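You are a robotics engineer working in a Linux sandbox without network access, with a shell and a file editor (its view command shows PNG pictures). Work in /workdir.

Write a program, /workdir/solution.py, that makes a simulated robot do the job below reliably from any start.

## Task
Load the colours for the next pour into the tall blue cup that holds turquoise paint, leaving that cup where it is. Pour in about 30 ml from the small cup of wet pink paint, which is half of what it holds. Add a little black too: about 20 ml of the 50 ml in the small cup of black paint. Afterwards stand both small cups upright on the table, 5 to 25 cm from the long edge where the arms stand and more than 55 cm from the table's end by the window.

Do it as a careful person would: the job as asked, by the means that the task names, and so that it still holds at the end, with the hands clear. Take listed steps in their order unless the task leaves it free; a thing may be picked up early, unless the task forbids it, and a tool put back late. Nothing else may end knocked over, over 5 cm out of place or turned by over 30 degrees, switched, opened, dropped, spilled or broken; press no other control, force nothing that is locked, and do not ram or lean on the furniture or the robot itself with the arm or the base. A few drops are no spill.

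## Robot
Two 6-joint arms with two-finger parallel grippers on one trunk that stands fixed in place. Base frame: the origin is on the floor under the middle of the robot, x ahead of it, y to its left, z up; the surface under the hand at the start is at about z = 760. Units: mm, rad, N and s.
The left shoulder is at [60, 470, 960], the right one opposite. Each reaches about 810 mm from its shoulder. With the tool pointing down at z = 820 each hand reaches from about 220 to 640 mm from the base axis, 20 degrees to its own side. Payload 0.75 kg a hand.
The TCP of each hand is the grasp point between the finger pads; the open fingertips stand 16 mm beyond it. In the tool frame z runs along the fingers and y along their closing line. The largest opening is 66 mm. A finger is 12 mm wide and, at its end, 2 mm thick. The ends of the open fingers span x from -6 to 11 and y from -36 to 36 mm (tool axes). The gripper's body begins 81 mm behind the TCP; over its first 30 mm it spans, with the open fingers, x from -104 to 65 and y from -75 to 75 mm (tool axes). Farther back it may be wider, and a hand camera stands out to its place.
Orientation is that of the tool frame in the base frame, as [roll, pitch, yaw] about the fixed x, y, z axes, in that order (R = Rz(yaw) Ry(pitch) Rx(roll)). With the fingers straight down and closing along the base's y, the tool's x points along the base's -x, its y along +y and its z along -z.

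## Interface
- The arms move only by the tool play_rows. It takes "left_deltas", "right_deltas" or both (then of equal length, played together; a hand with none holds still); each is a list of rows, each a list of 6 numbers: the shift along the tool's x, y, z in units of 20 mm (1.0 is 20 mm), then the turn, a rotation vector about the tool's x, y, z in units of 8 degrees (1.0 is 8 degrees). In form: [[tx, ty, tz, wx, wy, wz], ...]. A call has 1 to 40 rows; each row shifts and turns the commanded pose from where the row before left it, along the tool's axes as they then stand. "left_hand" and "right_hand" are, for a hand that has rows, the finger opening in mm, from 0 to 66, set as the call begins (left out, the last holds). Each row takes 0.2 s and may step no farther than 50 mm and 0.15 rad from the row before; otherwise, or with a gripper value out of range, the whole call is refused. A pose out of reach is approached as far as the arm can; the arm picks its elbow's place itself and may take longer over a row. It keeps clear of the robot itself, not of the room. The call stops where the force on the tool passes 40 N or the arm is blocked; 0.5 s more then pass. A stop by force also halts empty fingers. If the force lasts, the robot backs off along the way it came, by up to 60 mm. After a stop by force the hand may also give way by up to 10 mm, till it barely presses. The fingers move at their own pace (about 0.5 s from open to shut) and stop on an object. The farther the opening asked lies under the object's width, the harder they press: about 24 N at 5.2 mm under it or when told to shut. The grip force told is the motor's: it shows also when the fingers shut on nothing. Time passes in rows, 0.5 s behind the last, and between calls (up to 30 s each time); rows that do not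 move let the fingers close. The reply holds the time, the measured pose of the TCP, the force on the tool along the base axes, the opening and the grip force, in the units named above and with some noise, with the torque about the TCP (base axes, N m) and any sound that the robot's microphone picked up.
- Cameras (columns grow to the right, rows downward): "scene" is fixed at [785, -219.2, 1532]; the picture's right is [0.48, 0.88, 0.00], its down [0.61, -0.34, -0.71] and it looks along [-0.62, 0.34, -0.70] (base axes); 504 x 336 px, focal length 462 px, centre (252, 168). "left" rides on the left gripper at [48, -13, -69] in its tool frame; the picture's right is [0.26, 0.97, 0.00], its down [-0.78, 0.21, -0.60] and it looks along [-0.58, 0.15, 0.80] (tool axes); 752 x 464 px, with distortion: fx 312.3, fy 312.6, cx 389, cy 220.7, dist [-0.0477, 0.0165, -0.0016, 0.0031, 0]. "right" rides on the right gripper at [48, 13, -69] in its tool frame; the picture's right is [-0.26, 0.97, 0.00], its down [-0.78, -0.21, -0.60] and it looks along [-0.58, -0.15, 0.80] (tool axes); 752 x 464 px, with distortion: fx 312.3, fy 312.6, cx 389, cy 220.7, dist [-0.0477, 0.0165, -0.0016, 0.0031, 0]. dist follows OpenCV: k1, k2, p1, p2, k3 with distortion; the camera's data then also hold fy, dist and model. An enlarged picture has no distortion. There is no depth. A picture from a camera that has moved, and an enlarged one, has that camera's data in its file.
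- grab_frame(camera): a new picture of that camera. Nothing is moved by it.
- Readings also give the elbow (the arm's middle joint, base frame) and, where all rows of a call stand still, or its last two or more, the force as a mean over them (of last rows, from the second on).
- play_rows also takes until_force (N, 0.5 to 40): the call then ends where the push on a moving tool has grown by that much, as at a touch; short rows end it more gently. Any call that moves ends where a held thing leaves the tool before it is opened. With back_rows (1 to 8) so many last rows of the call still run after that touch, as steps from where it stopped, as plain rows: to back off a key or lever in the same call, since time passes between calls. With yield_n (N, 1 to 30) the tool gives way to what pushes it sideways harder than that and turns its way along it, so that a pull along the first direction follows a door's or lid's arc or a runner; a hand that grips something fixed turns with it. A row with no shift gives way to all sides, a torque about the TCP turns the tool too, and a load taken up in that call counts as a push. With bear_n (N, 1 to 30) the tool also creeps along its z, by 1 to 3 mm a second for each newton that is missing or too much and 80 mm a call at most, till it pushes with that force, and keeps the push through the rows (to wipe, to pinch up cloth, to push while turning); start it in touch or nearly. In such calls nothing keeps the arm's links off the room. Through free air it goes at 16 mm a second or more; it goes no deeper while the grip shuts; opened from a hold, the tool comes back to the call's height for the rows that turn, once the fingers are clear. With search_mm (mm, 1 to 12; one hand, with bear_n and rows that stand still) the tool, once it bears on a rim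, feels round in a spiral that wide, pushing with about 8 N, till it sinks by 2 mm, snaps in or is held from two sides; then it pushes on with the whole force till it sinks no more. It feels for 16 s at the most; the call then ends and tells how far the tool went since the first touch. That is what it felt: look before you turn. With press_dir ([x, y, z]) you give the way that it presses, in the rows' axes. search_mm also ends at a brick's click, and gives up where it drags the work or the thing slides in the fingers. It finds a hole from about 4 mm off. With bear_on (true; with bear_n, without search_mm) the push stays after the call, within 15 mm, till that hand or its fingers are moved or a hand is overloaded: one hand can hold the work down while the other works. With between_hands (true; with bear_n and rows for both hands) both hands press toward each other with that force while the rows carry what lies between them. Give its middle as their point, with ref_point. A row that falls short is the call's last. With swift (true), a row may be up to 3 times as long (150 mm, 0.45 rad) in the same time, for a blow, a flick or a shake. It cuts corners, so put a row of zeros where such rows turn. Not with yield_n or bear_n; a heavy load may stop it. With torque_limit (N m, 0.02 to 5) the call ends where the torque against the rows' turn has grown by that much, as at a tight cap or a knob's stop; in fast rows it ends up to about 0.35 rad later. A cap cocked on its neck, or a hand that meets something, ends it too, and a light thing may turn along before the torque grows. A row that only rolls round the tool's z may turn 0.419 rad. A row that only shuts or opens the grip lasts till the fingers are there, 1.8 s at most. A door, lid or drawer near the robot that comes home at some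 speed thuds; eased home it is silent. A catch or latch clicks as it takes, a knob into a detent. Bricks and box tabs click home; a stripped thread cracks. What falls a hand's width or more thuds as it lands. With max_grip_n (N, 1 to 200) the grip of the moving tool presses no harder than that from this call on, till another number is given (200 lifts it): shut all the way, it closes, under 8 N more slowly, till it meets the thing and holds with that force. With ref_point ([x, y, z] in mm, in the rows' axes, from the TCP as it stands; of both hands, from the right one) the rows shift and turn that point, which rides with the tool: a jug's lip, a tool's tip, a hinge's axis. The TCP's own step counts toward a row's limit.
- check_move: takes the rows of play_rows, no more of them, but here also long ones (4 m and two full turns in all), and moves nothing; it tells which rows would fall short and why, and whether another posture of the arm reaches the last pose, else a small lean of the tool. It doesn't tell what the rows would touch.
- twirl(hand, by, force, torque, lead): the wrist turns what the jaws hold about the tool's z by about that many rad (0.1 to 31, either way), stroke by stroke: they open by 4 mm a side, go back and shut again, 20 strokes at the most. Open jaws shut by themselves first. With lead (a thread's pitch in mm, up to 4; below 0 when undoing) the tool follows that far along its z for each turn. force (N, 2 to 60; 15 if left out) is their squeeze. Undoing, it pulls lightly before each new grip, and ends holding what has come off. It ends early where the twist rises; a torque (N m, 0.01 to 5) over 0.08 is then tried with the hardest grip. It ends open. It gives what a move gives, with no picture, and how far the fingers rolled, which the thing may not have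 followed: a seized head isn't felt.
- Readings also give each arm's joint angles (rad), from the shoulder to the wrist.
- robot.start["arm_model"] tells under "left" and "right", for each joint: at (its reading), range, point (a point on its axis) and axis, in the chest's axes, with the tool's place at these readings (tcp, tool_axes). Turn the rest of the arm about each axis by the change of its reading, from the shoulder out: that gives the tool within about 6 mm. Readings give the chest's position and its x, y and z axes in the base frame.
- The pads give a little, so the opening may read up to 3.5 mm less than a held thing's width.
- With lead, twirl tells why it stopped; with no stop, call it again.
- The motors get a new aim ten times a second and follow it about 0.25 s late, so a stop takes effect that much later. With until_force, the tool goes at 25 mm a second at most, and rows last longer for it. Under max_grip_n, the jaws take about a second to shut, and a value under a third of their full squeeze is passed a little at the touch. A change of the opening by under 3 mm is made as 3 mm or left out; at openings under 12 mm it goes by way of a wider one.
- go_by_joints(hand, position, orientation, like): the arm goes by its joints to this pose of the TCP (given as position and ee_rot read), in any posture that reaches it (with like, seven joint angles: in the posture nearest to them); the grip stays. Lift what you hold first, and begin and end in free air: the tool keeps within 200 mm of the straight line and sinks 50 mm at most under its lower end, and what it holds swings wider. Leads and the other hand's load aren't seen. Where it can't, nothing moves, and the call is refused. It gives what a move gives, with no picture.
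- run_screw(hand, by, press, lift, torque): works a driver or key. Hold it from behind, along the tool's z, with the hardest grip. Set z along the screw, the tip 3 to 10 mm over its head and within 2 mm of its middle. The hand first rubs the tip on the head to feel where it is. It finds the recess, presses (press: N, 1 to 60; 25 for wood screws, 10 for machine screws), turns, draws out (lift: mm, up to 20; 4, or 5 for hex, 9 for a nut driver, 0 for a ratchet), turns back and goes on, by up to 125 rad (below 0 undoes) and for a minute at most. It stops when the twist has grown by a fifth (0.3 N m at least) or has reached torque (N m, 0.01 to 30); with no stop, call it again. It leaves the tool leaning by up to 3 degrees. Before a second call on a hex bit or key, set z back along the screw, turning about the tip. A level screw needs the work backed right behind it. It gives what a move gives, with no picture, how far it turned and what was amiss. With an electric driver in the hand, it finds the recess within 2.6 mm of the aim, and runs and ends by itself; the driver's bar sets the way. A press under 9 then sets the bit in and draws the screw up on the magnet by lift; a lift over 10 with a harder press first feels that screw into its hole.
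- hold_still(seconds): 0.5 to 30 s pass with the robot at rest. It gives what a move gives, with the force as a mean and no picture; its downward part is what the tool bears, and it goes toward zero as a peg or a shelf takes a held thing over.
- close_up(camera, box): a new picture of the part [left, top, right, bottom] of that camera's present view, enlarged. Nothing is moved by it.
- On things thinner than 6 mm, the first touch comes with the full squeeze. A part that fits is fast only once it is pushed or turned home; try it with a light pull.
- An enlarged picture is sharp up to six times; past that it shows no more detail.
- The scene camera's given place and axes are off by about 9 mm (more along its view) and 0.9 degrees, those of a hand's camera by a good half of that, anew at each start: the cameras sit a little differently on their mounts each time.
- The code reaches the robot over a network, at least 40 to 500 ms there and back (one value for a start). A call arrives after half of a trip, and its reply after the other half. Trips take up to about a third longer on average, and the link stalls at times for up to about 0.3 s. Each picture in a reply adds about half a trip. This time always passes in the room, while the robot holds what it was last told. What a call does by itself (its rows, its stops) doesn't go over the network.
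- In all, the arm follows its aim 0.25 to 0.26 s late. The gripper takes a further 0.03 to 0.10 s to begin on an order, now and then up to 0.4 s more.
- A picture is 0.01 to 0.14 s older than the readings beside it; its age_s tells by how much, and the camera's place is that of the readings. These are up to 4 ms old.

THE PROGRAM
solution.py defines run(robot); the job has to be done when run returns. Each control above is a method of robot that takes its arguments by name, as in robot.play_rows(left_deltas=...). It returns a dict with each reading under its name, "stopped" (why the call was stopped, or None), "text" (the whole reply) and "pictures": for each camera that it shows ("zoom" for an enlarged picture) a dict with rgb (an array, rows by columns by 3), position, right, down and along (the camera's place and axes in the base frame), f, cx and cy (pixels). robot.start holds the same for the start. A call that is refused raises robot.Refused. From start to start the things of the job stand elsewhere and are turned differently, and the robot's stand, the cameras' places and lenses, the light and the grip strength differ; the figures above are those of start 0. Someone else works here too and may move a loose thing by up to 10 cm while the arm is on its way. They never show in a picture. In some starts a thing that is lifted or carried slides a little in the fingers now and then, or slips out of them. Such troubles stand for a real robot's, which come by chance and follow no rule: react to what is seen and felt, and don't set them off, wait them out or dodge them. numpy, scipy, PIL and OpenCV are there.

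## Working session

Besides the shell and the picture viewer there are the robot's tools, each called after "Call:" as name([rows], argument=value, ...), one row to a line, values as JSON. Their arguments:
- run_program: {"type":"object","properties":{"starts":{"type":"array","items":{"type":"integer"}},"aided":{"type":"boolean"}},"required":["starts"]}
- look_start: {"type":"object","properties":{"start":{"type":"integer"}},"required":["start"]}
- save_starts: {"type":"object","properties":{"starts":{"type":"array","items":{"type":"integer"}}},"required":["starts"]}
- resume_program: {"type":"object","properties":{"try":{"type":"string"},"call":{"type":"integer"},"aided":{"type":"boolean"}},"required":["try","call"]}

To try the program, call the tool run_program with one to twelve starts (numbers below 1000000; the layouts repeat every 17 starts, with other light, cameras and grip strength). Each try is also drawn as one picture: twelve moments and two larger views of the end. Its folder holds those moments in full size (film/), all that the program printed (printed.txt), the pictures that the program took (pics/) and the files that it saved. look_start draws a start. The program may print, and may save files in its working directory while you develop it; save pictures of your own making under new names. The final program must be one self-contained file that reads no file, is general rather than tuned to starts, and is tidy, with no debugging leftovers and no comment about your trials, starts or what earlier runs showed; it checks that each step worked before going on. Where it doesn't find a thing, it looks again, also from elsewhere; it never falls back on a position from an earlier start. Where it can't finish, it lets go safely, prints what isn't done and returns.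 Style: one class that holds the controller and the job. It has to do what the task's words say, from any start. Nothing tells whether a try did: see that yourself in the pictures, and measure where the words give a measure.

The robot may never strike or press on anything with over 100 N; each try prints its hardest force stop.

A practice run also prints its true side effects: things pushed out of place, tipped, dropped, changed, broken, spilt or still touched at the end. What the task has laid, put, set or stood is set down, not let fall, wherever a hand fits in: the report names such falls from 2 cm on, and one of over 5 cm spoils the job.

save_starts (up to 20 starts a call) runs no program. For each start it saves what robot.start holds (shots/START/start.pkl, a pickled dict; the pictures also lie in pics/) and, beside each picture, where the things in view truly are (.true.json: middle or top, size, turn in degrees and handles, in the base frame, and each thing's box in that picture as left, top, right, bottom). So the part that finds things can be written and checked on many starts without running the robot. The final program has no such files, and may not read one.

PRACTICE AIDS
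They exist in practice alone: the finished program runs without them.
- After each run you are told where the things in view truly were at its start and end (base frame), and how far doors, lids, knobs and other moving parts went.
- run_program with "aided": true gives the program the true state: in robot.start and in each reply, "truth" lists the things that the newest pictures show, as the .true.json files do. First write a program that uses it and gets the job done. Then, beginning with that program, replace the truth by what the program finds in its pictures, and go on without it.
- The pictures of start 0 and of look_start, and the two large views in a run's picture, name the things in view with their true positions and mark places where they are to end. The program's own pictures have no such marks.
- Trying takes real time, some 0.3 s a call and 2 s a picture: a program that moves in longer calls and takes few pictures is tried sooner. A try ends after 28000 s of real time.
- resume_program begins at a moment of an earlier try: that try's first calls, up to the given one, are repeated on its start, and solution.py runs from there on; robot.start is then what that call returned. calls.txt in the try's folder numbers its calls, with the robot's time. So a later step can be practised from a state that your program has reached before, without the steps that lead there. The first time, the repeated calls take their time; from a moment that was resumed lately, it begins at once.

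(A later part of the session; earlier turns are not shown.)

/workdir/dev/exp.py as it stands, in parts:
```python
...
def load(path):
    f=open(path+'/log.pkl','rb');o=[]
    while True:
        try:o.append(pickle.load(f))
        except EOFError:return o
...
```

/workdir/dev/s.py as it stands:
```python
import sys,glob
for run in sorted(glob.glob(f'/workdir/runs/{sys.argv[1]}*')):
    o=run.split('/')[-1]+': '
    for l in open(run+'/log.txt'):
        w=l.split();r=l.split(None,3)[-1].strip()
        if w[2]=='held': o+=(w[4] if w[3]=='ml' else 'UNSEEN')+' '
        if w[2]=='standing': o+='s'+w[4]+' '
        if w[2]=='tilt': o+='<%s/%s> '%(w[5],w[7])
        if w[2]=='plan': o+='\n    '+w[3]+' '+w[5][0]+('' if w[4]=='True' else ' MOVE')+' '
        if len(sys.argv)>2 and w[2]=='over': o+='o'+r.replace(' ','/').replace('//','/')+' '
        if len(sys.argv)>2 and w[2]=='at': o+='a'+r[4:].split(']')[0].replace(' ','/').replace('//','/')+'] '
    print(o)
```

Call:
run_program(starts=[1,5,8,10,13,16], aided=true)

```text
start 1: the program ran to its end; ended at 440 s after 196 calls; force stops 0; side effects: none; picture: runs/017_start1/film.png
truly, at the start (base frame, mm): used cup with dried pink paint middle [377.0, 145.0, 790.0], turned 150.0 degrees; blue rinsing cup middle [505.0, 43.0, 815.0], turned -48.0 degrees; table front edge top [405.0, 400.0, 760.0], turned -90.0 degrees; small paint cup middle [399.0, -89.0, 788.0], turned 147.0 degrees; black paint bottle nozzle cap middle [674.0, 100.0, 978.0], turned -105.0 degrees
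truly, at the end (base frame, mm): used cup with dried pink paint middle [410.0, 163.0, 790.0], turned 132.0 degrees; blue rinsing cup middle [505.0, 43.0, 815.0], turned -48.0 degrees; small paint cup middle [391.0, -88.0, 788.0], turned 138.0 degrees; microfibre cloth middle [401.0, -531.0, 762.0], its own corners [[245.0, -362.0, 740.0], [245.0, -685.0, 737.0], [556.0, -693.0, 763.0], [558.0, -370.0, 765.0]], 100% lying open
The pink cup holds 48 of its 60 ml.
The pink cup holds 32 of its 60 ml.
The pink cup holds 26 of its 60 ml.
Trouble: the black cup has slipped out of the fingers.
The black cup holds 35 of its 49 ml.
The black cup holds 35 of its 49 ml.
The black cup holds 30 of its 49 ml.
Poured 34 ml of pink paint.
Poured 19 ml of black paint.

start 5: the program ran to its end; ended at 245 s after 140 calls; force stops 0; side effects: none; picture: runs/017_start5/film.png
truly, at the start (base frame, mm): used cup with dried pink paint middle [418.0, 341.0, 790.0], turned 66.0 degrees; blue rinsing cup middle [514.0, 98.0, 815.0], turned 29.0 degrees; table front edge top [405.0, 500.0, 760.0], turned -90.0 degrees; small paint cup middle [331.0, 18.0, 788.0], turned -178.0 degrees; black paint bottle nozzle cap middle [643.0, 200.0, 978.0], turned -105.0 degrees; black paint bottle middle [643.0, 200.0, 864.0], turned -105.0 degrees
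truly, at the end (base frame, mm): used cup with dried pink paint middle [421.0, 338.0, 790.0], turned 68.0 degrees; blue rinsing cup middle [514.0, 98.0, 815.0], turned 29.0 degrees; small paint cup middle [331.0, 18.0, 788.0], turned -178.0 degrees; microfibre cloth middle [401.0, -431.0, 762.0], its own corners [[245.0, -262.0, 740.0], [246.0, -585.0, 737.0], [556.0, -593.0, 763.0], [558.0, -270.0, 765.0]], 100% lying open
The pink cup holds 38 of its 59 ml.
Trouble: the blue cup isn't under the hand.
Trouble: the pink cup keeps moving.
Trouble: the pink cup keeps moving.
Trouble: the pink cup keeps moving.
Poured 20 ml of pink paint.
Not done: it should be about 30 ml.
Poured 0 ml of black paint.
Not done: it should be about 20 ml.
Not done: the black cup isn't seen standing where it is wanted.

start 8: the program ran to its end; ended at 795 s after 328 calls; force stops 0; side effects: none; picture: runs/017_start8/film.png
truly, at the start (base frame, mm): used cup with dried pink paint middle [384.0, 176.0, 790.0], turned 46.0 degrees; blue rinsing cup middle [527.0, 77.0, 815.0], turned -64.0 degrees; table front edge top [405.0, 500.0, 760.0], turned -90.0 degrees; small paint cup middle [436.0, -44.0, 788.0], turned 169.0 degrees
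truly, at the end (base frame, mm): used cup with dried pink paint middle [411.0, 190.0, 790.0], turned 15.0 degrees; blue rinsing cup middle [527.0, 77.0, 815.0], turned -64.0 degrees; small paint cup middle [406.0, -1.0, 788.0], turned -173.0 degrees; microfibre cloth middle [401.0, -431.0, 762.0], its own corners [[245.0, -262.0, 740.0], [246.0, -585.0, 737.0], [556.0, -593.0, 763.0], [558.0, -270.0, 765.0]], 100% lying open
The pink cup holds 44 of its 60 ml.
The pink cup holds 35 of its 60 ml.
Trouble: the pink cup has slid too far in the fingers.
The pink cup holds 37 of its 60 ml.
The pink cup holds 35 of its 60 ml.
The pink cup holds 31 of its 60 ml.
Trouble: the black cup has slipped out of the fingers.
Trouble: the blue cup is out of this grip's reach.
Trouble: the black cup has slid too far in the fingers.
The black cup holds 32 of its 48 ml.
The black cup holds 31 of its 48 ml.
The black cup holds 29 of its 48 ml.
Poured 29 ml of pink paint.
Poured 19 ml of black paint.

start 10: the program ran to its end; ended at 529 s after 211 calls; force stops 0; side effects: none; picture: runs/017_start10/film.png
truly, at the start (base frame, mm): used cup with dried pink paint middle [427.0, 215.0, 790.0], turned -156.0 degrees; blue rinsing cup middle [420.0, 60.0, 815.0], turned 134.0 degrees; table front edge top [405.0, 500.0, 760.0], turned -90.0 degrees; small paint cup middle [346.0, -97.0, 788.0], turned -3.0 degrees; black paint bottle nozzle cap middle [650.0, 200.0, 978.0], turned -105.0 degrees; black paint bottle middle [650.0, 200.0, 864.0], turned -105.0 degrees
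truly, at the end (base frame, mm): used cup with dried pink paint middle [431.0, 225.0, 790.0], turned -144.0 degrees; blue rinsing cup middle [420.0, 60.0, 815.0], turned 134.0 degrees; small paint cup middle [386.0, -52.0, 788.0], turned -9.0 degrees; microfibre cloth middle [401.0, -431.0, 762.0], its own corners [[245.0, -262.0, 740.0], [245.0, -585.0, 737.0], [556.0, -593.0, 763.0], [558.0, -270.0, 765.0]], 100% lying open
The pink cup holds 37 of its 59 ml.
The pink cup holds 30 of its 59 ml.
Trouble: the black cup has slipped out of the fingers.
Trouble: the blue cup is out of this grip's reach.
The black cup holds 37 of its 49 ml.
The black cup holds 29 of its 49 ml.
Poured 29 ml of pink paint.
Poured 20 ml of black paint.

start 13: the program ran to its end; ended at 451 s after 193 calls; force stops 0; side effects: none; picture: runs/017_start13/film.png
truly, at the start (base frame, mm): used cup with dried pink paint middle [439.0, 157.0, 790.0], turned -42.0 degrees; blue rinsing cup middle [481.0, 31.0, 815.0], turned -19.0 degrees; table front edge top [355.0, 450.0, 760.0], turned -90.0 degrees; small paint cup middle [403.0, -89.0, 788.0], turned 140.0 degrees; black paint bottle nozzle cap middle [693.0, 150.0, 978.0], turned -105.0 degrees; white mixing cup middle [600.0, -10.0, 808.0], turned -90.0 degrees; wooden stir stick middle [580.0, -120.0, 761.0], turned -8.0 degrees
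truly, at the end (base frame, mm): used cup with dried pink paint middle [438.0, 189.0, 790.0], turned -27.0 degrees; blue rinsing cup middle [481.0, 31.0, 815.0], turned -19.0 degrees; table front edge top [355.0, 450.0, 760.0], turned -90.0 degrees; small paint cup middle [397.0, 321.0, 788.0], turned -156.0 degrees; microfibre cloth middle [351.0, -481.0, 762.0], its own corners [[195.0, -312.0, 740.0], [195.0, -635.0, 737.0], [506.0, -643.0, 763.0], [508.0, -320.0, 765.0]], 100% lying open; sponge middle [564.0, -369.0, 776.0]
The pink cup holds 38 of its 59 ml.
The pink cup holds 36 of its 59 ml.
The pink cup holds 30 of its 59 ml.
Trouble: the black cup has slipped out of the fingers.
The black cup holds 31 of its 48 ml.
The black cup holds 26 of its 48 ml.
Poured 29 ml of pink paint.
Poured 22 ml of black paint.

start 16: the program ran to its end; ended at 268 s after 149 calls; force stops 0; side effects: none; picture: runs/017_start16/film.png
truly, at the start (base frame, mm): used cup with dried pink paint middle [416.0, 448.0, 790.0], turned -46.0 degrees; blue rinsing cup middle [472.0, 117.0, 815.0], turned -103.0 degrees; table front edge top [405.0, 500.0, 760.0], turned -90.0 degrees; small paint cup middle [340.0, -74.0, 788.0], turned 70.0 degrees; microfibre cloth middle [401.0, -431.0, 762.0], its own corners [[245.0, -262.0, 740.0], [246.0, -585.0, 737.0], [556.0, -593.0, 763.0], [558.0, -270.0, 765.0]], 100% lying open; kitchen scale tare button middle [614.0, -545.0, 779.0], slid to -0.0 (shut 0.0, open 2.0); sponge middle [614.0, -318.0, 776.0]; kitchen scale middle [700.0, -490.0, 769.0], turned -90.0 degrees
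truly, at the end (base frame, mm): used cup with dried pink paint middle [421.0, 451.0, 790.0], turned -48.0 degrees; blue rinsing cup middle [472.0, 117.0, 815.0], turned -103.0 degrees; small paint cup middle [337.0, -72.0, 788.0], turned 70.0 degrees; microfibre cloth middle [401.0, -431.0, 762.0], its own corners [[245.0, -262.0, 740.0], [246.0, -585.0, 737.0], [556.0, -593.0, 763.0], [558.0, -270.0, 765.0]], 100% lying open
truly, parts that move: kitchen scale tare button slides from 0 (shut) to 2 (open) mm: -0 at the start, -0 to -0 on the way, -0 at the end
The pink cup holds 40 of its 59 ml.
The pink cup holds 26 of its 59 ml.
Trouble: the black cup has slipped out of the fingers.
Trouble: the black cup keeps moving.
Trouble: the black cup keeps moving.
Trouble: the black cup keeps moving.
Poured 32 ml of pink paint.
Poured 0 ml of black paint.
Not done: it should be about 20 ml.
Not done: the black cup isn't seen standing where it is wanted.
```

```bash
cd /workdir; cut -c1-150 runs/017_start5/log.txt | grep -v "standing\|held" | head -90
```

```text
14 26.8 JOLT pink [-64.   11.5   0. ]
14 26.8 plan pink True left 1 0.98 [40. 20. 30.]
17 33.4 high pink 0.97 [ 38.2 -12.7   0. ]
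19 36.5 low pink 0.97 [ 36.1 -19.3   0. ]
31 59.6 JOLT blue [-61.3  26.1   0. ]
33 62.5 blue [-14.5 -23.    0.7] err [ -9.6 -12.8   1.2]
40 77.2 tilt - read 52.7 true 55 off blue [ 9.2  8.1 -2.5]
46 102.9 scene blue 0.90 [ 58.  -26.9   0. ]
46 102.9 scene black 0.79 [20. 12.  0.]
47 102.9 scene blue 0.90 [1.43 1.43 0.  ]
47 102.9 scene black 0.80 [20. 12.  0.]
49 108.5 blue None
50 108.5 scene blue 0.45 [-1.7  4.6  0. ]
50 108.5 scene black 0.48 [56. 92.  0.]
52 111.7 blue [-60.1  30.8   2.6] err [-11.7  -8.8   3.1]
53 111.7 scene blue 0.84 [ 64.3 -30.    0. ]
53 111.7 scene black 0.44 [ 62. 102.   0.]
55 115.1 blue None
56 115.1 scene blue 0.45 [-4.9  4.6  0. ]
56 115.1 scene black 0.53 [20. 16.  0.]
58 118.3 blue [-64.   28.9   1.2] err [-11.4  -9.9   1.7]
59 118.3 scene blue 0.82 [ 64.3 -26.9   0. ]
59 118.3 scene black 0.45 [   6. -110.    0.]
61 121.6 blue None
62 121.6 scene blue 0.45 [-4.9  1.4  0. ]
62 121.6 scene black 0.53 [20. 16.  0.]
64 124.9 blue [-64.4  27.2   1.3] err [-11.6  -9.6   1.8]
88 167.3 scene blue 0.88 [-4.9 -1.7  0. ]
88 167.3 scene pink 0.91 [-0.5   1.71 -0.  ]
88 167.3 scene black 0.81 [26.  4.  0.]
88 167.3 plan pink True left 1 0.77 [10.  5. 45.]
90 173.9 high pink 0.97 [-41.5  49.3   0. ]
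92 175.9 scene blue 0.88 [-4.9 -1.7  0. ]
92 175.9 scene pink 0.91 [ 41.6 -49.2   0. ]
92 175.9 scene black 0.78 [26.  4. -0.]
92 175.9 plan pink True left 1 0.77 [10.  5. 45.]
94 178.1 high pink 0.97 [-39.3  49.3   0. ]
96 180.1 scene blue 0.87 [-4.9 -1.7  0. ]
96 180.1 scene pink 0.91 [ 39.4 -49.2   0. ]
96 180.1 scene black 0.76 [26.  4. -0.]
96 180.1 plan pink True left 1 0.77 [10.  5. 45.]
98 182.2 high pink 0.97 [-39.3  49.3   0. ]
108 196.3 scene blue 0.87 [ 1.43 -1.71  0.  ]
108 196.3 scene pink 0.91 [-0.5   1.71 -0.  ]
108 196.3 scene black 0.82 [30. -0.  0.]
108 196.3 plan pink True left 1 0.85 [10.  5. 45.]
110 202.6 high pink 0.97 [-41.5  49.3   0. ]
112 204.6 scene blue 0.88 [ 1.43 -1.71  0.  ]
112 204.6 scene pink 0.91 [ 41.6 -49.2   0. ]
112 204.6 scene black 0.77 [28. -0.  0.]
112 204.6 plan pink True left 1 0.85 [10.  5. 45.]
114 206.7 high pink 0.97 [-41.5  49.3   0. ]
116 208.9 scene blue 0.87 [ 1.43 -1.71  0.  ]
116 208.9 scene pink 0.91 [ 41.6 -49.2   0. ]
116 208.9 scene black 0.76 [28. -0.  0.]
116 208.9 plan pink True left 1 0.85 [10.  5. 45.]
118 211.0 high pink 0.97 [-41.5  49.3   0. ]
128 225.1 scene blue 0.88 [1.43 1.43 0.  ]
128 225.1 scene pink 0.91 [-0.5   1.71 -0.  ]
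128 225.1 scene black 0.81 [30.  0.  0.]
128 225.1 plan pink True left 1 0.82 [10.  0. 45.]
130 231.5 high pink 0.97 [-41.5  49.3   0. ]
132 233.6 scene blue 0.87 [1.4 4.6 0. ]
132 233.6 scene pink 0.91 [ 41.6 -49.2   0. ]
132 233.6 scene black 0.77 [28.  0.  0.]
132 233.6 plan pink True left 1 0.82 [10.  0. 45.]
134 235.6 high pink 0.97 [-41.5  49.3   0. ]
136 237.8 scene blue 0.87 [1.43 1.43 0.  ]
136 237.8 scene pink 0.91 [ 41.6 -49.2   0. ]
136 237.8 scene black 0.77 [28.  0.  0.]
136 237.8 plan pink True left 1 0.82 [10.  0. 45.]
138 239.8 high pink 0.97 [-41.5  49.3   0. ]
140 244.4 final [1042.9  106.4] [682.   29.2]
```

```bash
cd /workdir; cut -c1-150 runs/017_start16/log.txt | grep -v "standing\|held" | head -70; python dev/s.py 017
```

```text
14 23.0 JOLT pink [-67.3 -36.6   0. ]
14 23.0 plan pink True left 1 1.00 [60. 45.  0.]
17 29.2 high pink 0.97 [71.4 16.1  0. ]
18 30.7 plan pink True left 1 1.00 [45. 45.  0.]
20 32.1 high pink 0.97 [5.  7.2 0. ]
22 34.5 low pink 0.96 [0.6 7.3 0. ]
34 54.4 JOLT blue [ 5.5 68.9  0. ]
36 57.5 blue [ -9.2 -97.5   0.6] err [-17.1 -11.5  -3.7]
38 60.0 blue [ 7.2 -3.  -4.2] err [-10.  -14.5  -8.5]
45 72.4 tilt - read 52.8 true 55 off blue [11.1  8.   5.6]
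51 96.4 scene blue 0.84 [ 1.4 29.7  0. ]
51 96.4 scene black 0.85 [0. 6. 0.]
56 106.6 tilt - read 58.5 true 60 off blue [11.6  8.7  6. ]
64 142.2 scene blue 0.83 [ 7.7 32.9  0. ]
64 142.2 scene black 0.84 [0. 8. 0.]
78 171.1 JOLT black [-20.3  84.9   0. ]
78 171.1 plan black True left 1 0.67 [-90. -95. -15.]
80 175.1 high black 1.05 [  36. -118.    0.]
81 176.8 plan black True left 1 0.72 [-85. -95. -15.]
83 178.3 high black 1.06 [-4.  2.  0.]
85 181.1 low black 1.05 [-2. 12.  0.]
99 201.2 DROP
109 220.1 scene blue 0.93 [ 1.43  1.43 -0.  ]
109 220.1 scene pink 0.93 [-2.7 -0.5  0. ]
109 220.1 scene black 0.82 [ 0. -2.  0.]
109 220.1 plan black True left 1 0.98 [-95. -75. -15.]
111 224.3 high black 1.05 [ 18. -60.   0.]
113 226.2 scene blue 0.93 [-1.71  1.43  0.  ]
113 226.2 scene pink 0.92 [-0.5 -0.5  0. ]
113 226.2 scene black 0.82 [-18.  58.   0.]
113 226.2 plan black True left 1 0.99 [-95. -75. -15.]
115 228.0 high black 1.06 [ 18. -60.   0.]
117 229.8 scene blue 0.93 [-1.71  1.43  0.  ]
117 229.8 scene pink 0.91 [-0.5 -0.5  0. ]
117 229.8 scene black 0.82 [-20.  62.   0.]
117 229.8 plan black True left 1 0.97 [-95. -75. -15.]
119 231.5 high black 1.07 [ 20. -62.   0.]
123 235.8 scene blue 0.93 [-1.71  1.43  0.  ]
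123 235.8 scene pink 0.93 [-2.7 -0.5  0. ]
123 235.8 scene black 0.83 [-2.  0.  0.]
123 235.8 plan black True left 1 0.98 [-95. -75. -15.]
125 240.1 high black 1.06 [ 16. -62.   0.]
127 241.9 scene blue 0.93 [-1.71  1.43  0.  ]
127 241.9 scene pink 0.92 [-0.5 -0.5  0. ]
127 241.9 scene black 0.82 [-16.  60.   0.]
127 241.9 plan black True left 1 0.99 [-95. -75. -15.]
129 243.8 high black 1.07 [ 18. -60.   0.]
131 245.6 scene blue 0.93 [-1.71  1.43  0.  ]
131 245.6 scene pink 0.91 [-2.7 -0.5  0. ]
131 245.6 scene black 0.82 [-20.  62.   0.]
131 245.6 plan black True left 1 0.97 [-95. -75. -15.]
133 247.4 high black 1.07 [ 20. -62.   0.]
137 251.8 scene blue 0.93 [ 1.43  1.43 -0.  ]
137 251.8 scene pink 0.93 [-2.7 -0.5  0. ]
137 251.8 scene black 0.82 [-2.  0.  0.]
137 251.8 plan black True left 1 0.98 [-95. -75. -15.]
139 256.1 high black 1.07 [ 16. -62.   0.]
141 257.9 scene blue 0.93 [1.43 1.43 0.  ]
141 257.9 scene pink 0.91 [-0.5 -0.5  0. ]
141 257.9 scene black 0.82 [-16.  60.   0.]
141 257.9 plan black True left 1 0.99 [-95. -75. -15.]
143 259.7 high black 1.07 [ 18. -60.   0.]
145 261.5 scene blue 0.93 [-1.71  1.43  0.  ]
145 261.5 scene pink 0.92 [-0.5 -0.5  0. ]
145 261.5 scene black 0.83 [-20.  62.   0.]
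145 261.5 plan black True left 1 0.97 [-95. -75. -15.]
147 263.3 high black 1.06 [ 20. -62.   0.]
149 267.6 final [1084.6  152.8] [502.4  89.2]
017_start1: 
    pink l 
    pink l s57.9 s57.6 s57.6 s57.6 59.6 59.6 <52.0/50> 47.6 47.8 <61.0/59> 32.1 32.3 <62.3/61> 26.4 25.9 25.9 24.4 s21.8 s21.8 
    black r 
    black l s44.9 s45.1 
    black r s46.7 s46.8 48.8 47.1 <48.1/48> 36.5 34.9 34.8 <51.9/51> 34.7 34.6 <55.5/54> 29.9 29.9 30.1 s29.1 s29.1 
017_start10: 
    pink l 
    pink l s57.8 s57.6 s57.6 s57.6 59.1 58.8 <52.4/54> 36.6 36.8 <56.2/58> 29.3 29.7 29.5 s30.0 s30.1 
    black r 
    black r s46.7 s45.8 s45.8 s45.8 
    black r s46.3 s46.3 49.1 47.7 s46.0 s46.1 
    black r s46.1 s46.1 47.6 47.6 <47.7/47> 37.4 37.4 <53.3/53> 28.3 29.4 28.6 28.5 31.2 s29.8 s29.6 
017_start13: 
    pink l 
    pink l s58.0 s58.0 59.1 59.3 <52.5/52> 34.5 40.5 37.8 37.8 <56.7/57> 35.8 35.9 <60.1/60> 30.1 30.1 30.5 s29.8 s29.8 
    black l 
    black r s45.2 s45.6 s45.4 s45.4 
    black l s45.4 s45.5 s44.0 s44.1 46.3 48.0 <48.6/53> 31.3 31.4 <50.8/55> 27.5 29.1 25.9 25.8 26.4 s25.3 s25.0 
017_start16: 
    pink l 
    pink l s57.0 s57.0 58.8 58.6 <52.8/55> 39.7 39.8 <58.5/60> 22.7 26.4 26.5 23.9 s23.0 s22.8 
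    black l 
    black l s45.8 s47.2 s43.4 s47.0 
    black l 
    black l 
    black l 
    black l 
    black l 
    black l 
    black l 
    black l 
    black l 
017_start5: 
    pink l s57.3 s57.3 58.7 58.4 <52.7/55> 38.3 38.4 38.7 s37.6 s38.4 
    pink l 
    pink l 
    pink l 
    pink l 
    pink l 
    pink l 
    pink l 
    pink l 
    pink l 
017_start8: 
    pink l 
    pink l s57.5 s57.5 59.7 59.3 <51.9/51> 43.5 43.6 <58.8/56> 34.8 34.8 31.1 s29.0 s29.0 
    pink l s28.0 s28.1 30.6 30.3 <52.0/52> 36.6 36.6 <55.9/56> 34.7 34.6 <58.6/58> 31.1 31.1 31.5 s31.5 s31.0 
    black l 
    black l s44.6 s46.4 
    black l s44.4 s46.0 46.7 46.8 s44.2 s45.9 
    black l s44.7 s45.6 47.0 45.9 48.2 s47.4 s47.1 
    black l s46.7 s46.8 48.1 47.6 <48.4/52> 31.6 31.4 <50.5/50> 29.5 31.1 30.6 30.9 <52.3/52> 29.3 29.0 28.3 s27.3 s27.2 
```

```bash
cd /workdir; cut -c1-130 runs/017_start8/log.txt | grep -v "standing\|scene" | head -80;  cut -c1-130 runs/017_start10/log.txt | grep -v "standing\|scene\|held" | tail -22
```

```text
14 27.5 JOLT pink [90.9 -9.   0. ]
14 27.5 plan pink True left 1 1.00 [-80. -80. -45.]
17 34.9 high pink 0.97 [-92.4   9.4   0. ]
18 37.3 plan pink True left 1 1.01 [35.  5. 45.]
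20 41.0 high pink 0.97 [-14.9   7.2   0. ]
22 44.2 low pink 0.95 [-12.6   5.1   0. ]
33 64.3 held ml 59.7 sure 0.90 moved [ 0.48  0.12 -1.44]
34 69.0 JOLT blue [60.3 38.6  0. ]
36 71.8 blue [-72.3 -36.3   0.8] err [-7.   5.3  1.3]
38 74.6 blue [-1.4 -2.1 -2.4] err [-8.3  3.2 -1.9]
40 77.7 held ml 59.3 sure 0.92 moved [-0.97 -0.77  1.19]
45 89.4 tilt - read 51.9 true 51 off blue [ 8.5 -2.9  1.3]
48 105.4 held ml 43.5 sure 0.78 moved [-0.8  0.8  6.6]
50 115.8 held ml 43.6 sure 0.89 moved [-0.37  0.23  0.11]
56 128.6 tilt - read 58.8 true 56 off blue [ 8.6 -3.   1.8]
59 144.6 held ml 34.8 sure 0.71 moved [-0.8  0.3  5.1]
61 155.1 held ml 34.8 sure 0.93 moved [ 0.34 -0.15 -0.32]
66 164.8 held ml 31.1 sure 0.79 moved [-0.41  0.37 -0.08]
80 191.3 plan pink True left 1 0.99 [35. 15. 30.]
82 196.2 high pink 0.96 [-12.7   9.4   0. ]
84 199.4 low pink 0.96 [-6.   7.3  0. ]
95 219.4 held ml 30.6 sure 0.90 moved [ 0.74 -0.66 -0.95]
99 227.3 blue [-6.7  3.7 -0.6] err [-7.8  8.   0.6]
102 231.3 held ml 30.3 sure 0.88 moved [-0.68 -0.21  0.4 ]
107 242.3 tilt - read 52.0 true 52 off blue [ 9.4 -7.3 -0.2]
110 257.6 held ml 36.6 sure 0.93 moved [ 0.    0.04 -0.24]
112 267.9 held ml 36.6 sure 0.98 moved [ 0.08 -0.09 -0.24]
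118 280.4 tilt - read 55.9 true 56 off blue [ 9.3 -6.9 -0.1]
121 295.9 held ml 34.7 sure 0.93 moved [ 0.42  0.05 -0.25]
123 306.3 held ml 34.6 sure 0.99 moved [-0.3   0.    0.58]
129 319.0 tilt - read 58.6 true 58 off blue [ 9.2 -7.   0.4]
132 334.8 held ml 31.1 sure 0.92 moved [ 0.09 -0.24 -0.24]
134 345.1 held ml 31.1 sure 0.99 moved [-0.08 -0.05 -0.05]
138 354.0 held ml 31.5 sure 0.99 moved [-5.4  0.5 11.3]
149 378.8 JOLT black [10.7 98.9  0. ]
149 378.8 plan black True left 1 0.86 [15. 15. 30.]
151 380.7 high black 1.02 [-12. -90.   0.]
152 383.4 plan black True left 1 0.84 [-25.  15.  30.]
154 385.1 high black 1.04 [ 8. -2.  0.]
156 388.6 low black 1.03 [10. -4.  0.]
167 410.5 DROP
177 432.9 plan black True left 1 0.70 [-30.  15.  30.]
179 438.2 high black 1.04 [-4. 14.  0.]
181 441.8 low black 1.03 [-2. 12.  0.]
192 462.4 held ml 46.7 sure 0.93 moved [ 0.65  0.37 -0.43]
193 466.9 JOLT blue [ 88.3 -16.9   0. ]
197 472.4 held ml 46.8 sure 0.93 moved [ 0.11  0.21 -1.39]
211 500.1 plan black True left 1 0.78 [-30.  15.  30.]
213 505.5 high black 1.04 [-2.  6.  0.]
215 509.0 low black 1.04 [0. 2. 0.]
228 532.3 held ml 47.0 sure 0.92 moved [-0.61  0.26  0.23]
232 541.0 blue [-16.6  17.2  -2.8] err [-10.   21.3  -1.7]
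235 545.0 held ml 45.9 sure 0.80 moved [ 4.9 -0.9 11. ]
239 553.4 held ml 48.2 sure 0.80 moved [-1.1 -0.2 -2.3]
253 581.1 plan black True left 1 0.92 [-25.  10.  30.]
255 586.5 high black 1.02 [ 10. -10.   0.]
257 590.2 low black 1.03 [ 12. -12.   0.]
268 610.5 held ml 48.1 sure 0.93 moved [ 0.74  0.9  -1.14]
272 619.0 blue [-15.5   5.8  -2.5] err [-10.7  13.9  -1. ]
275 622.7 held ml 47.6 sure 0.89 moved [ 0.63 -0.68  1.48]
280 633.9 tilt - read 48.4 true 52 off blue [ 11.  -12.8  -0.3]
283 649.0 held ml 31.6 sure 0.82 moved [-0.34  0.55 -0.28]
285 659.0 held ml 31.4 sure 0.87 moved [-0.03 -0.4  -0.09]
291 670.7 tilt - read 50.5 true 50 off blue [  7.4 -13.9  -0.9]
294 686.0 held ml 29.5 sure 0.80 moved [1.  0.3 3. ]
296 696.0 held ml 31.1 sure 0.88 moved [0.08 0.08 0.14]
298 708.1 held ml 30.6 sure 0.84 moved [0.01 0.16 0.08]
300 722.2 held ml 30.9 sure 0.84 moved [ 0.43 -0.25 -0.24]
306 733.2 tilt - read 52.3 true 52 off blue [ 10.4 -12.9   0.4]
309 748.6 held ml 29.3 sure 0.83 moved [-0.72  0.28  0.21]
311 758.5 held ml 29.0 sure 0.89 moved [ 0.52 -0.23  0.12]
315 766.0 held ml 28.3 sure 0.90 moved [1.16 0.46 0.63]
328 793.7 final [841.7 139.9] [648.5 135.7]
39 80.8 blue [34.7 63.   0.1] err [ -1.6 -12.4   2.8]
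41 84.0 blue [-2.1  2.   0.7] err [ -3.7 -10.4   3.4]
48 100.6 tilt - read 52.4 true 54 off blue [ 4.4  8.5 -9.7]
59 140.2 tilt - read 56.2 true 58 off blue [  2.7   8.9 -10.7]
79 201.0 JOLT black [ 81.6 -24.7   0. ]
79 201.0 plan black True right 1 0.92 [  5.  10. -45.]
82 206.4 high black 1.06 [-84.  38.   0.]
83 209.4 plan black True right 1 0.96 [100. 100.  45.]
85 213.8 high black 1.05 [-10. -12.   0.]
87 217.5 low black 1.06 [-12. -10.   0.]
101 245.6 DROP
111 268.6 plan black True right 1 0.95 [100. 100.  45.]
113 274.2 high black 1.05 [  2. -10.   0.]
115 277.8 low black 1.03 [-2. -6.  0.]
128 305.9 JOLT blue [39.8 63.1  0. ]
146 340.4 plan black True right 1 0.89 [90. 90. 45.]
148 345.8 high black 1.05 [ 10. -10.   0.]
150 349.3 low black 1.05 [ 4. -8.  0.]
166 382.8 blue [ 17.7 -10.6  -3.3] err [  2.1 -10.   -8.1]
174 398.9 tilt - read 47.7 true 47 off blue [-6.  15.8  2.9]
185 437.6 tilt - read 53.3 true 53 off blue [-5.8 15.7  3.4]
211 527.9 final [870.  159.8] [612.7 103.5]
```

```bash
cd /workdir; cat > tmp/v14.py <<'E'
import sys,os;sys.path.insert(0,'/workdir/dev')
from harness import *
from scipy.ndimage import gaussian_filter1d as gf
O=pickle.load(open('/workdir/tmp/v10pink.pkl','rb'))
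LUMPY={('t1',1):1,('t3',1):9,('t6',1):1,('36',1):9,('37',3):9,('38',1):9,('39',2):9,('42',1):9,('44',3):4,('46',1):9,('46',2):9,('47',1):9,('48',1):3,('49',1):5,('49',3):5}
cnt={};D=[]
for run,n,g,ml,s,h,su in O:
    if not g: continue
    k=cnt[run,g]=cnt.get((run,g),0)+1
    D.append((run[-2:],n,k<=LUMPY.get((run[-2:],g),0),s))
res=[]
for a,b in ((1.5,3.5),(2,4),(2.5,5),(3,6),(2,3)):
  for pre in (0.01,1.5):
    for lo,hi in ((16,34),(16,26),(18,40)):
      for q in (30,50,70):
        for fl in (0,.003,.01):
          for mode in (0,1):
            v=[]
            for r,n,l,s in D:
                s=gf(s.mean(-1),pre,axis=0)
                if mode==0: B=np.abs((gf(s,a,axis=1)-gf(s,b,axis=1))[:,8:-8])
                else: B=np.abs(gf(s,a,axis=1,order=2))[:,8:-8]*b
                c=np.median(s[24:30].mean(0)-s[10:16].mean(0))
                v.append(np.percentile(B[lo:hi].max(0),q)/(np.percentile(B[0:14].max(0),q)+fl*abs(c)))
            v=np.array(v);L=np.array([d[2] for d in D])
            res.append((v[L].min()/v[~L].max(),np.percentile(v[L],5)/np.percentile(v[~L],95),(a,b,pre,lo,hi,q,fl,mode),v[L].min(),v[~L].max()))
for r in sorted(res,reverse=True)[:12]: print(r)
print(L.sum(),len(L))
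E
python tmp/v14.py
```

```text
(np.float32(1.4122283), np.float32(1.8070296), (3, 6, 1.5, 18, 40, 50, 0.01, 1), np.float32(1.5071812), np.float32(1.0672362))
(np.float32(1.3661592), np.float32(1.6712706), (3, 6, 1.5, 18, 40, 30, 0.01, 1), np.float32(1.3241749), np.float32(0.9692683))
(np.float32(1.3623124), np.float32(1.6189203), (3, 6, 1.5, 16, 34, 30, 0.01, 1), np.float32(1.3204463), np.float32(0.9692683))
(np.float32(1.3415085), np.float32(1.443149), (1.5, 3.5, 1.5, 16, 26, 50, 0.01, 0), np.float32(1.4611119), np.float32(1.0891559))
(np.float32(1.3340138), np.float32(1.7124125), (3, 6, 1.5, 16, 34, 50, 0.01, 1), np.float32(1.5042158), np.float32(1.1275864))
(np.float32(1.3202376), np.float32(1.5567747), (2, 3, 1.5, 16, 26, 50, 0.01, 0), np.float32(1.0329134), np.float32(0.7823693))
(np.float32(1.3199289), np.float32(1.7984153), (2, 4, 1.5, 18, 40, 50, 0.01, 0), np.float32(1.5033824), np.float32(1.1389874))
(np.float32(1.3078454), np.float32(1.4342004), (2.5, 5, 1.5, 16, 26, 50, 0.01, 1), np.float32(1.4272381), np.float32(1.0912896))
(np.float32(1.2911938), np.float32(1.535086), (2, 3, 1.5, 16, 26, 70, 0.01, 0), np.float32(1.2680817), np.float32(0.9821001))
(np.float32(1.2843543), np.float32(1.769477), (2.5, 5, 1.5, 16, 34, 50, 0.01, 1), np.float32(1.6139852), np.float32(1.256651))
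(np.float32(1.2805475), np.float32(1.5870954), (2.5, 5, 1.5, 18, 40, 30, 0.01, 0), np.float32(1.3834063), np.float32(1.080324))
(np.float32(1.2759241), np.float32(1.7402017), (2, 4, 1.5, 16, 34, 50, 0.01, 0), np.float32(1.5096463), np.float32(1.1831788))
49 160
```

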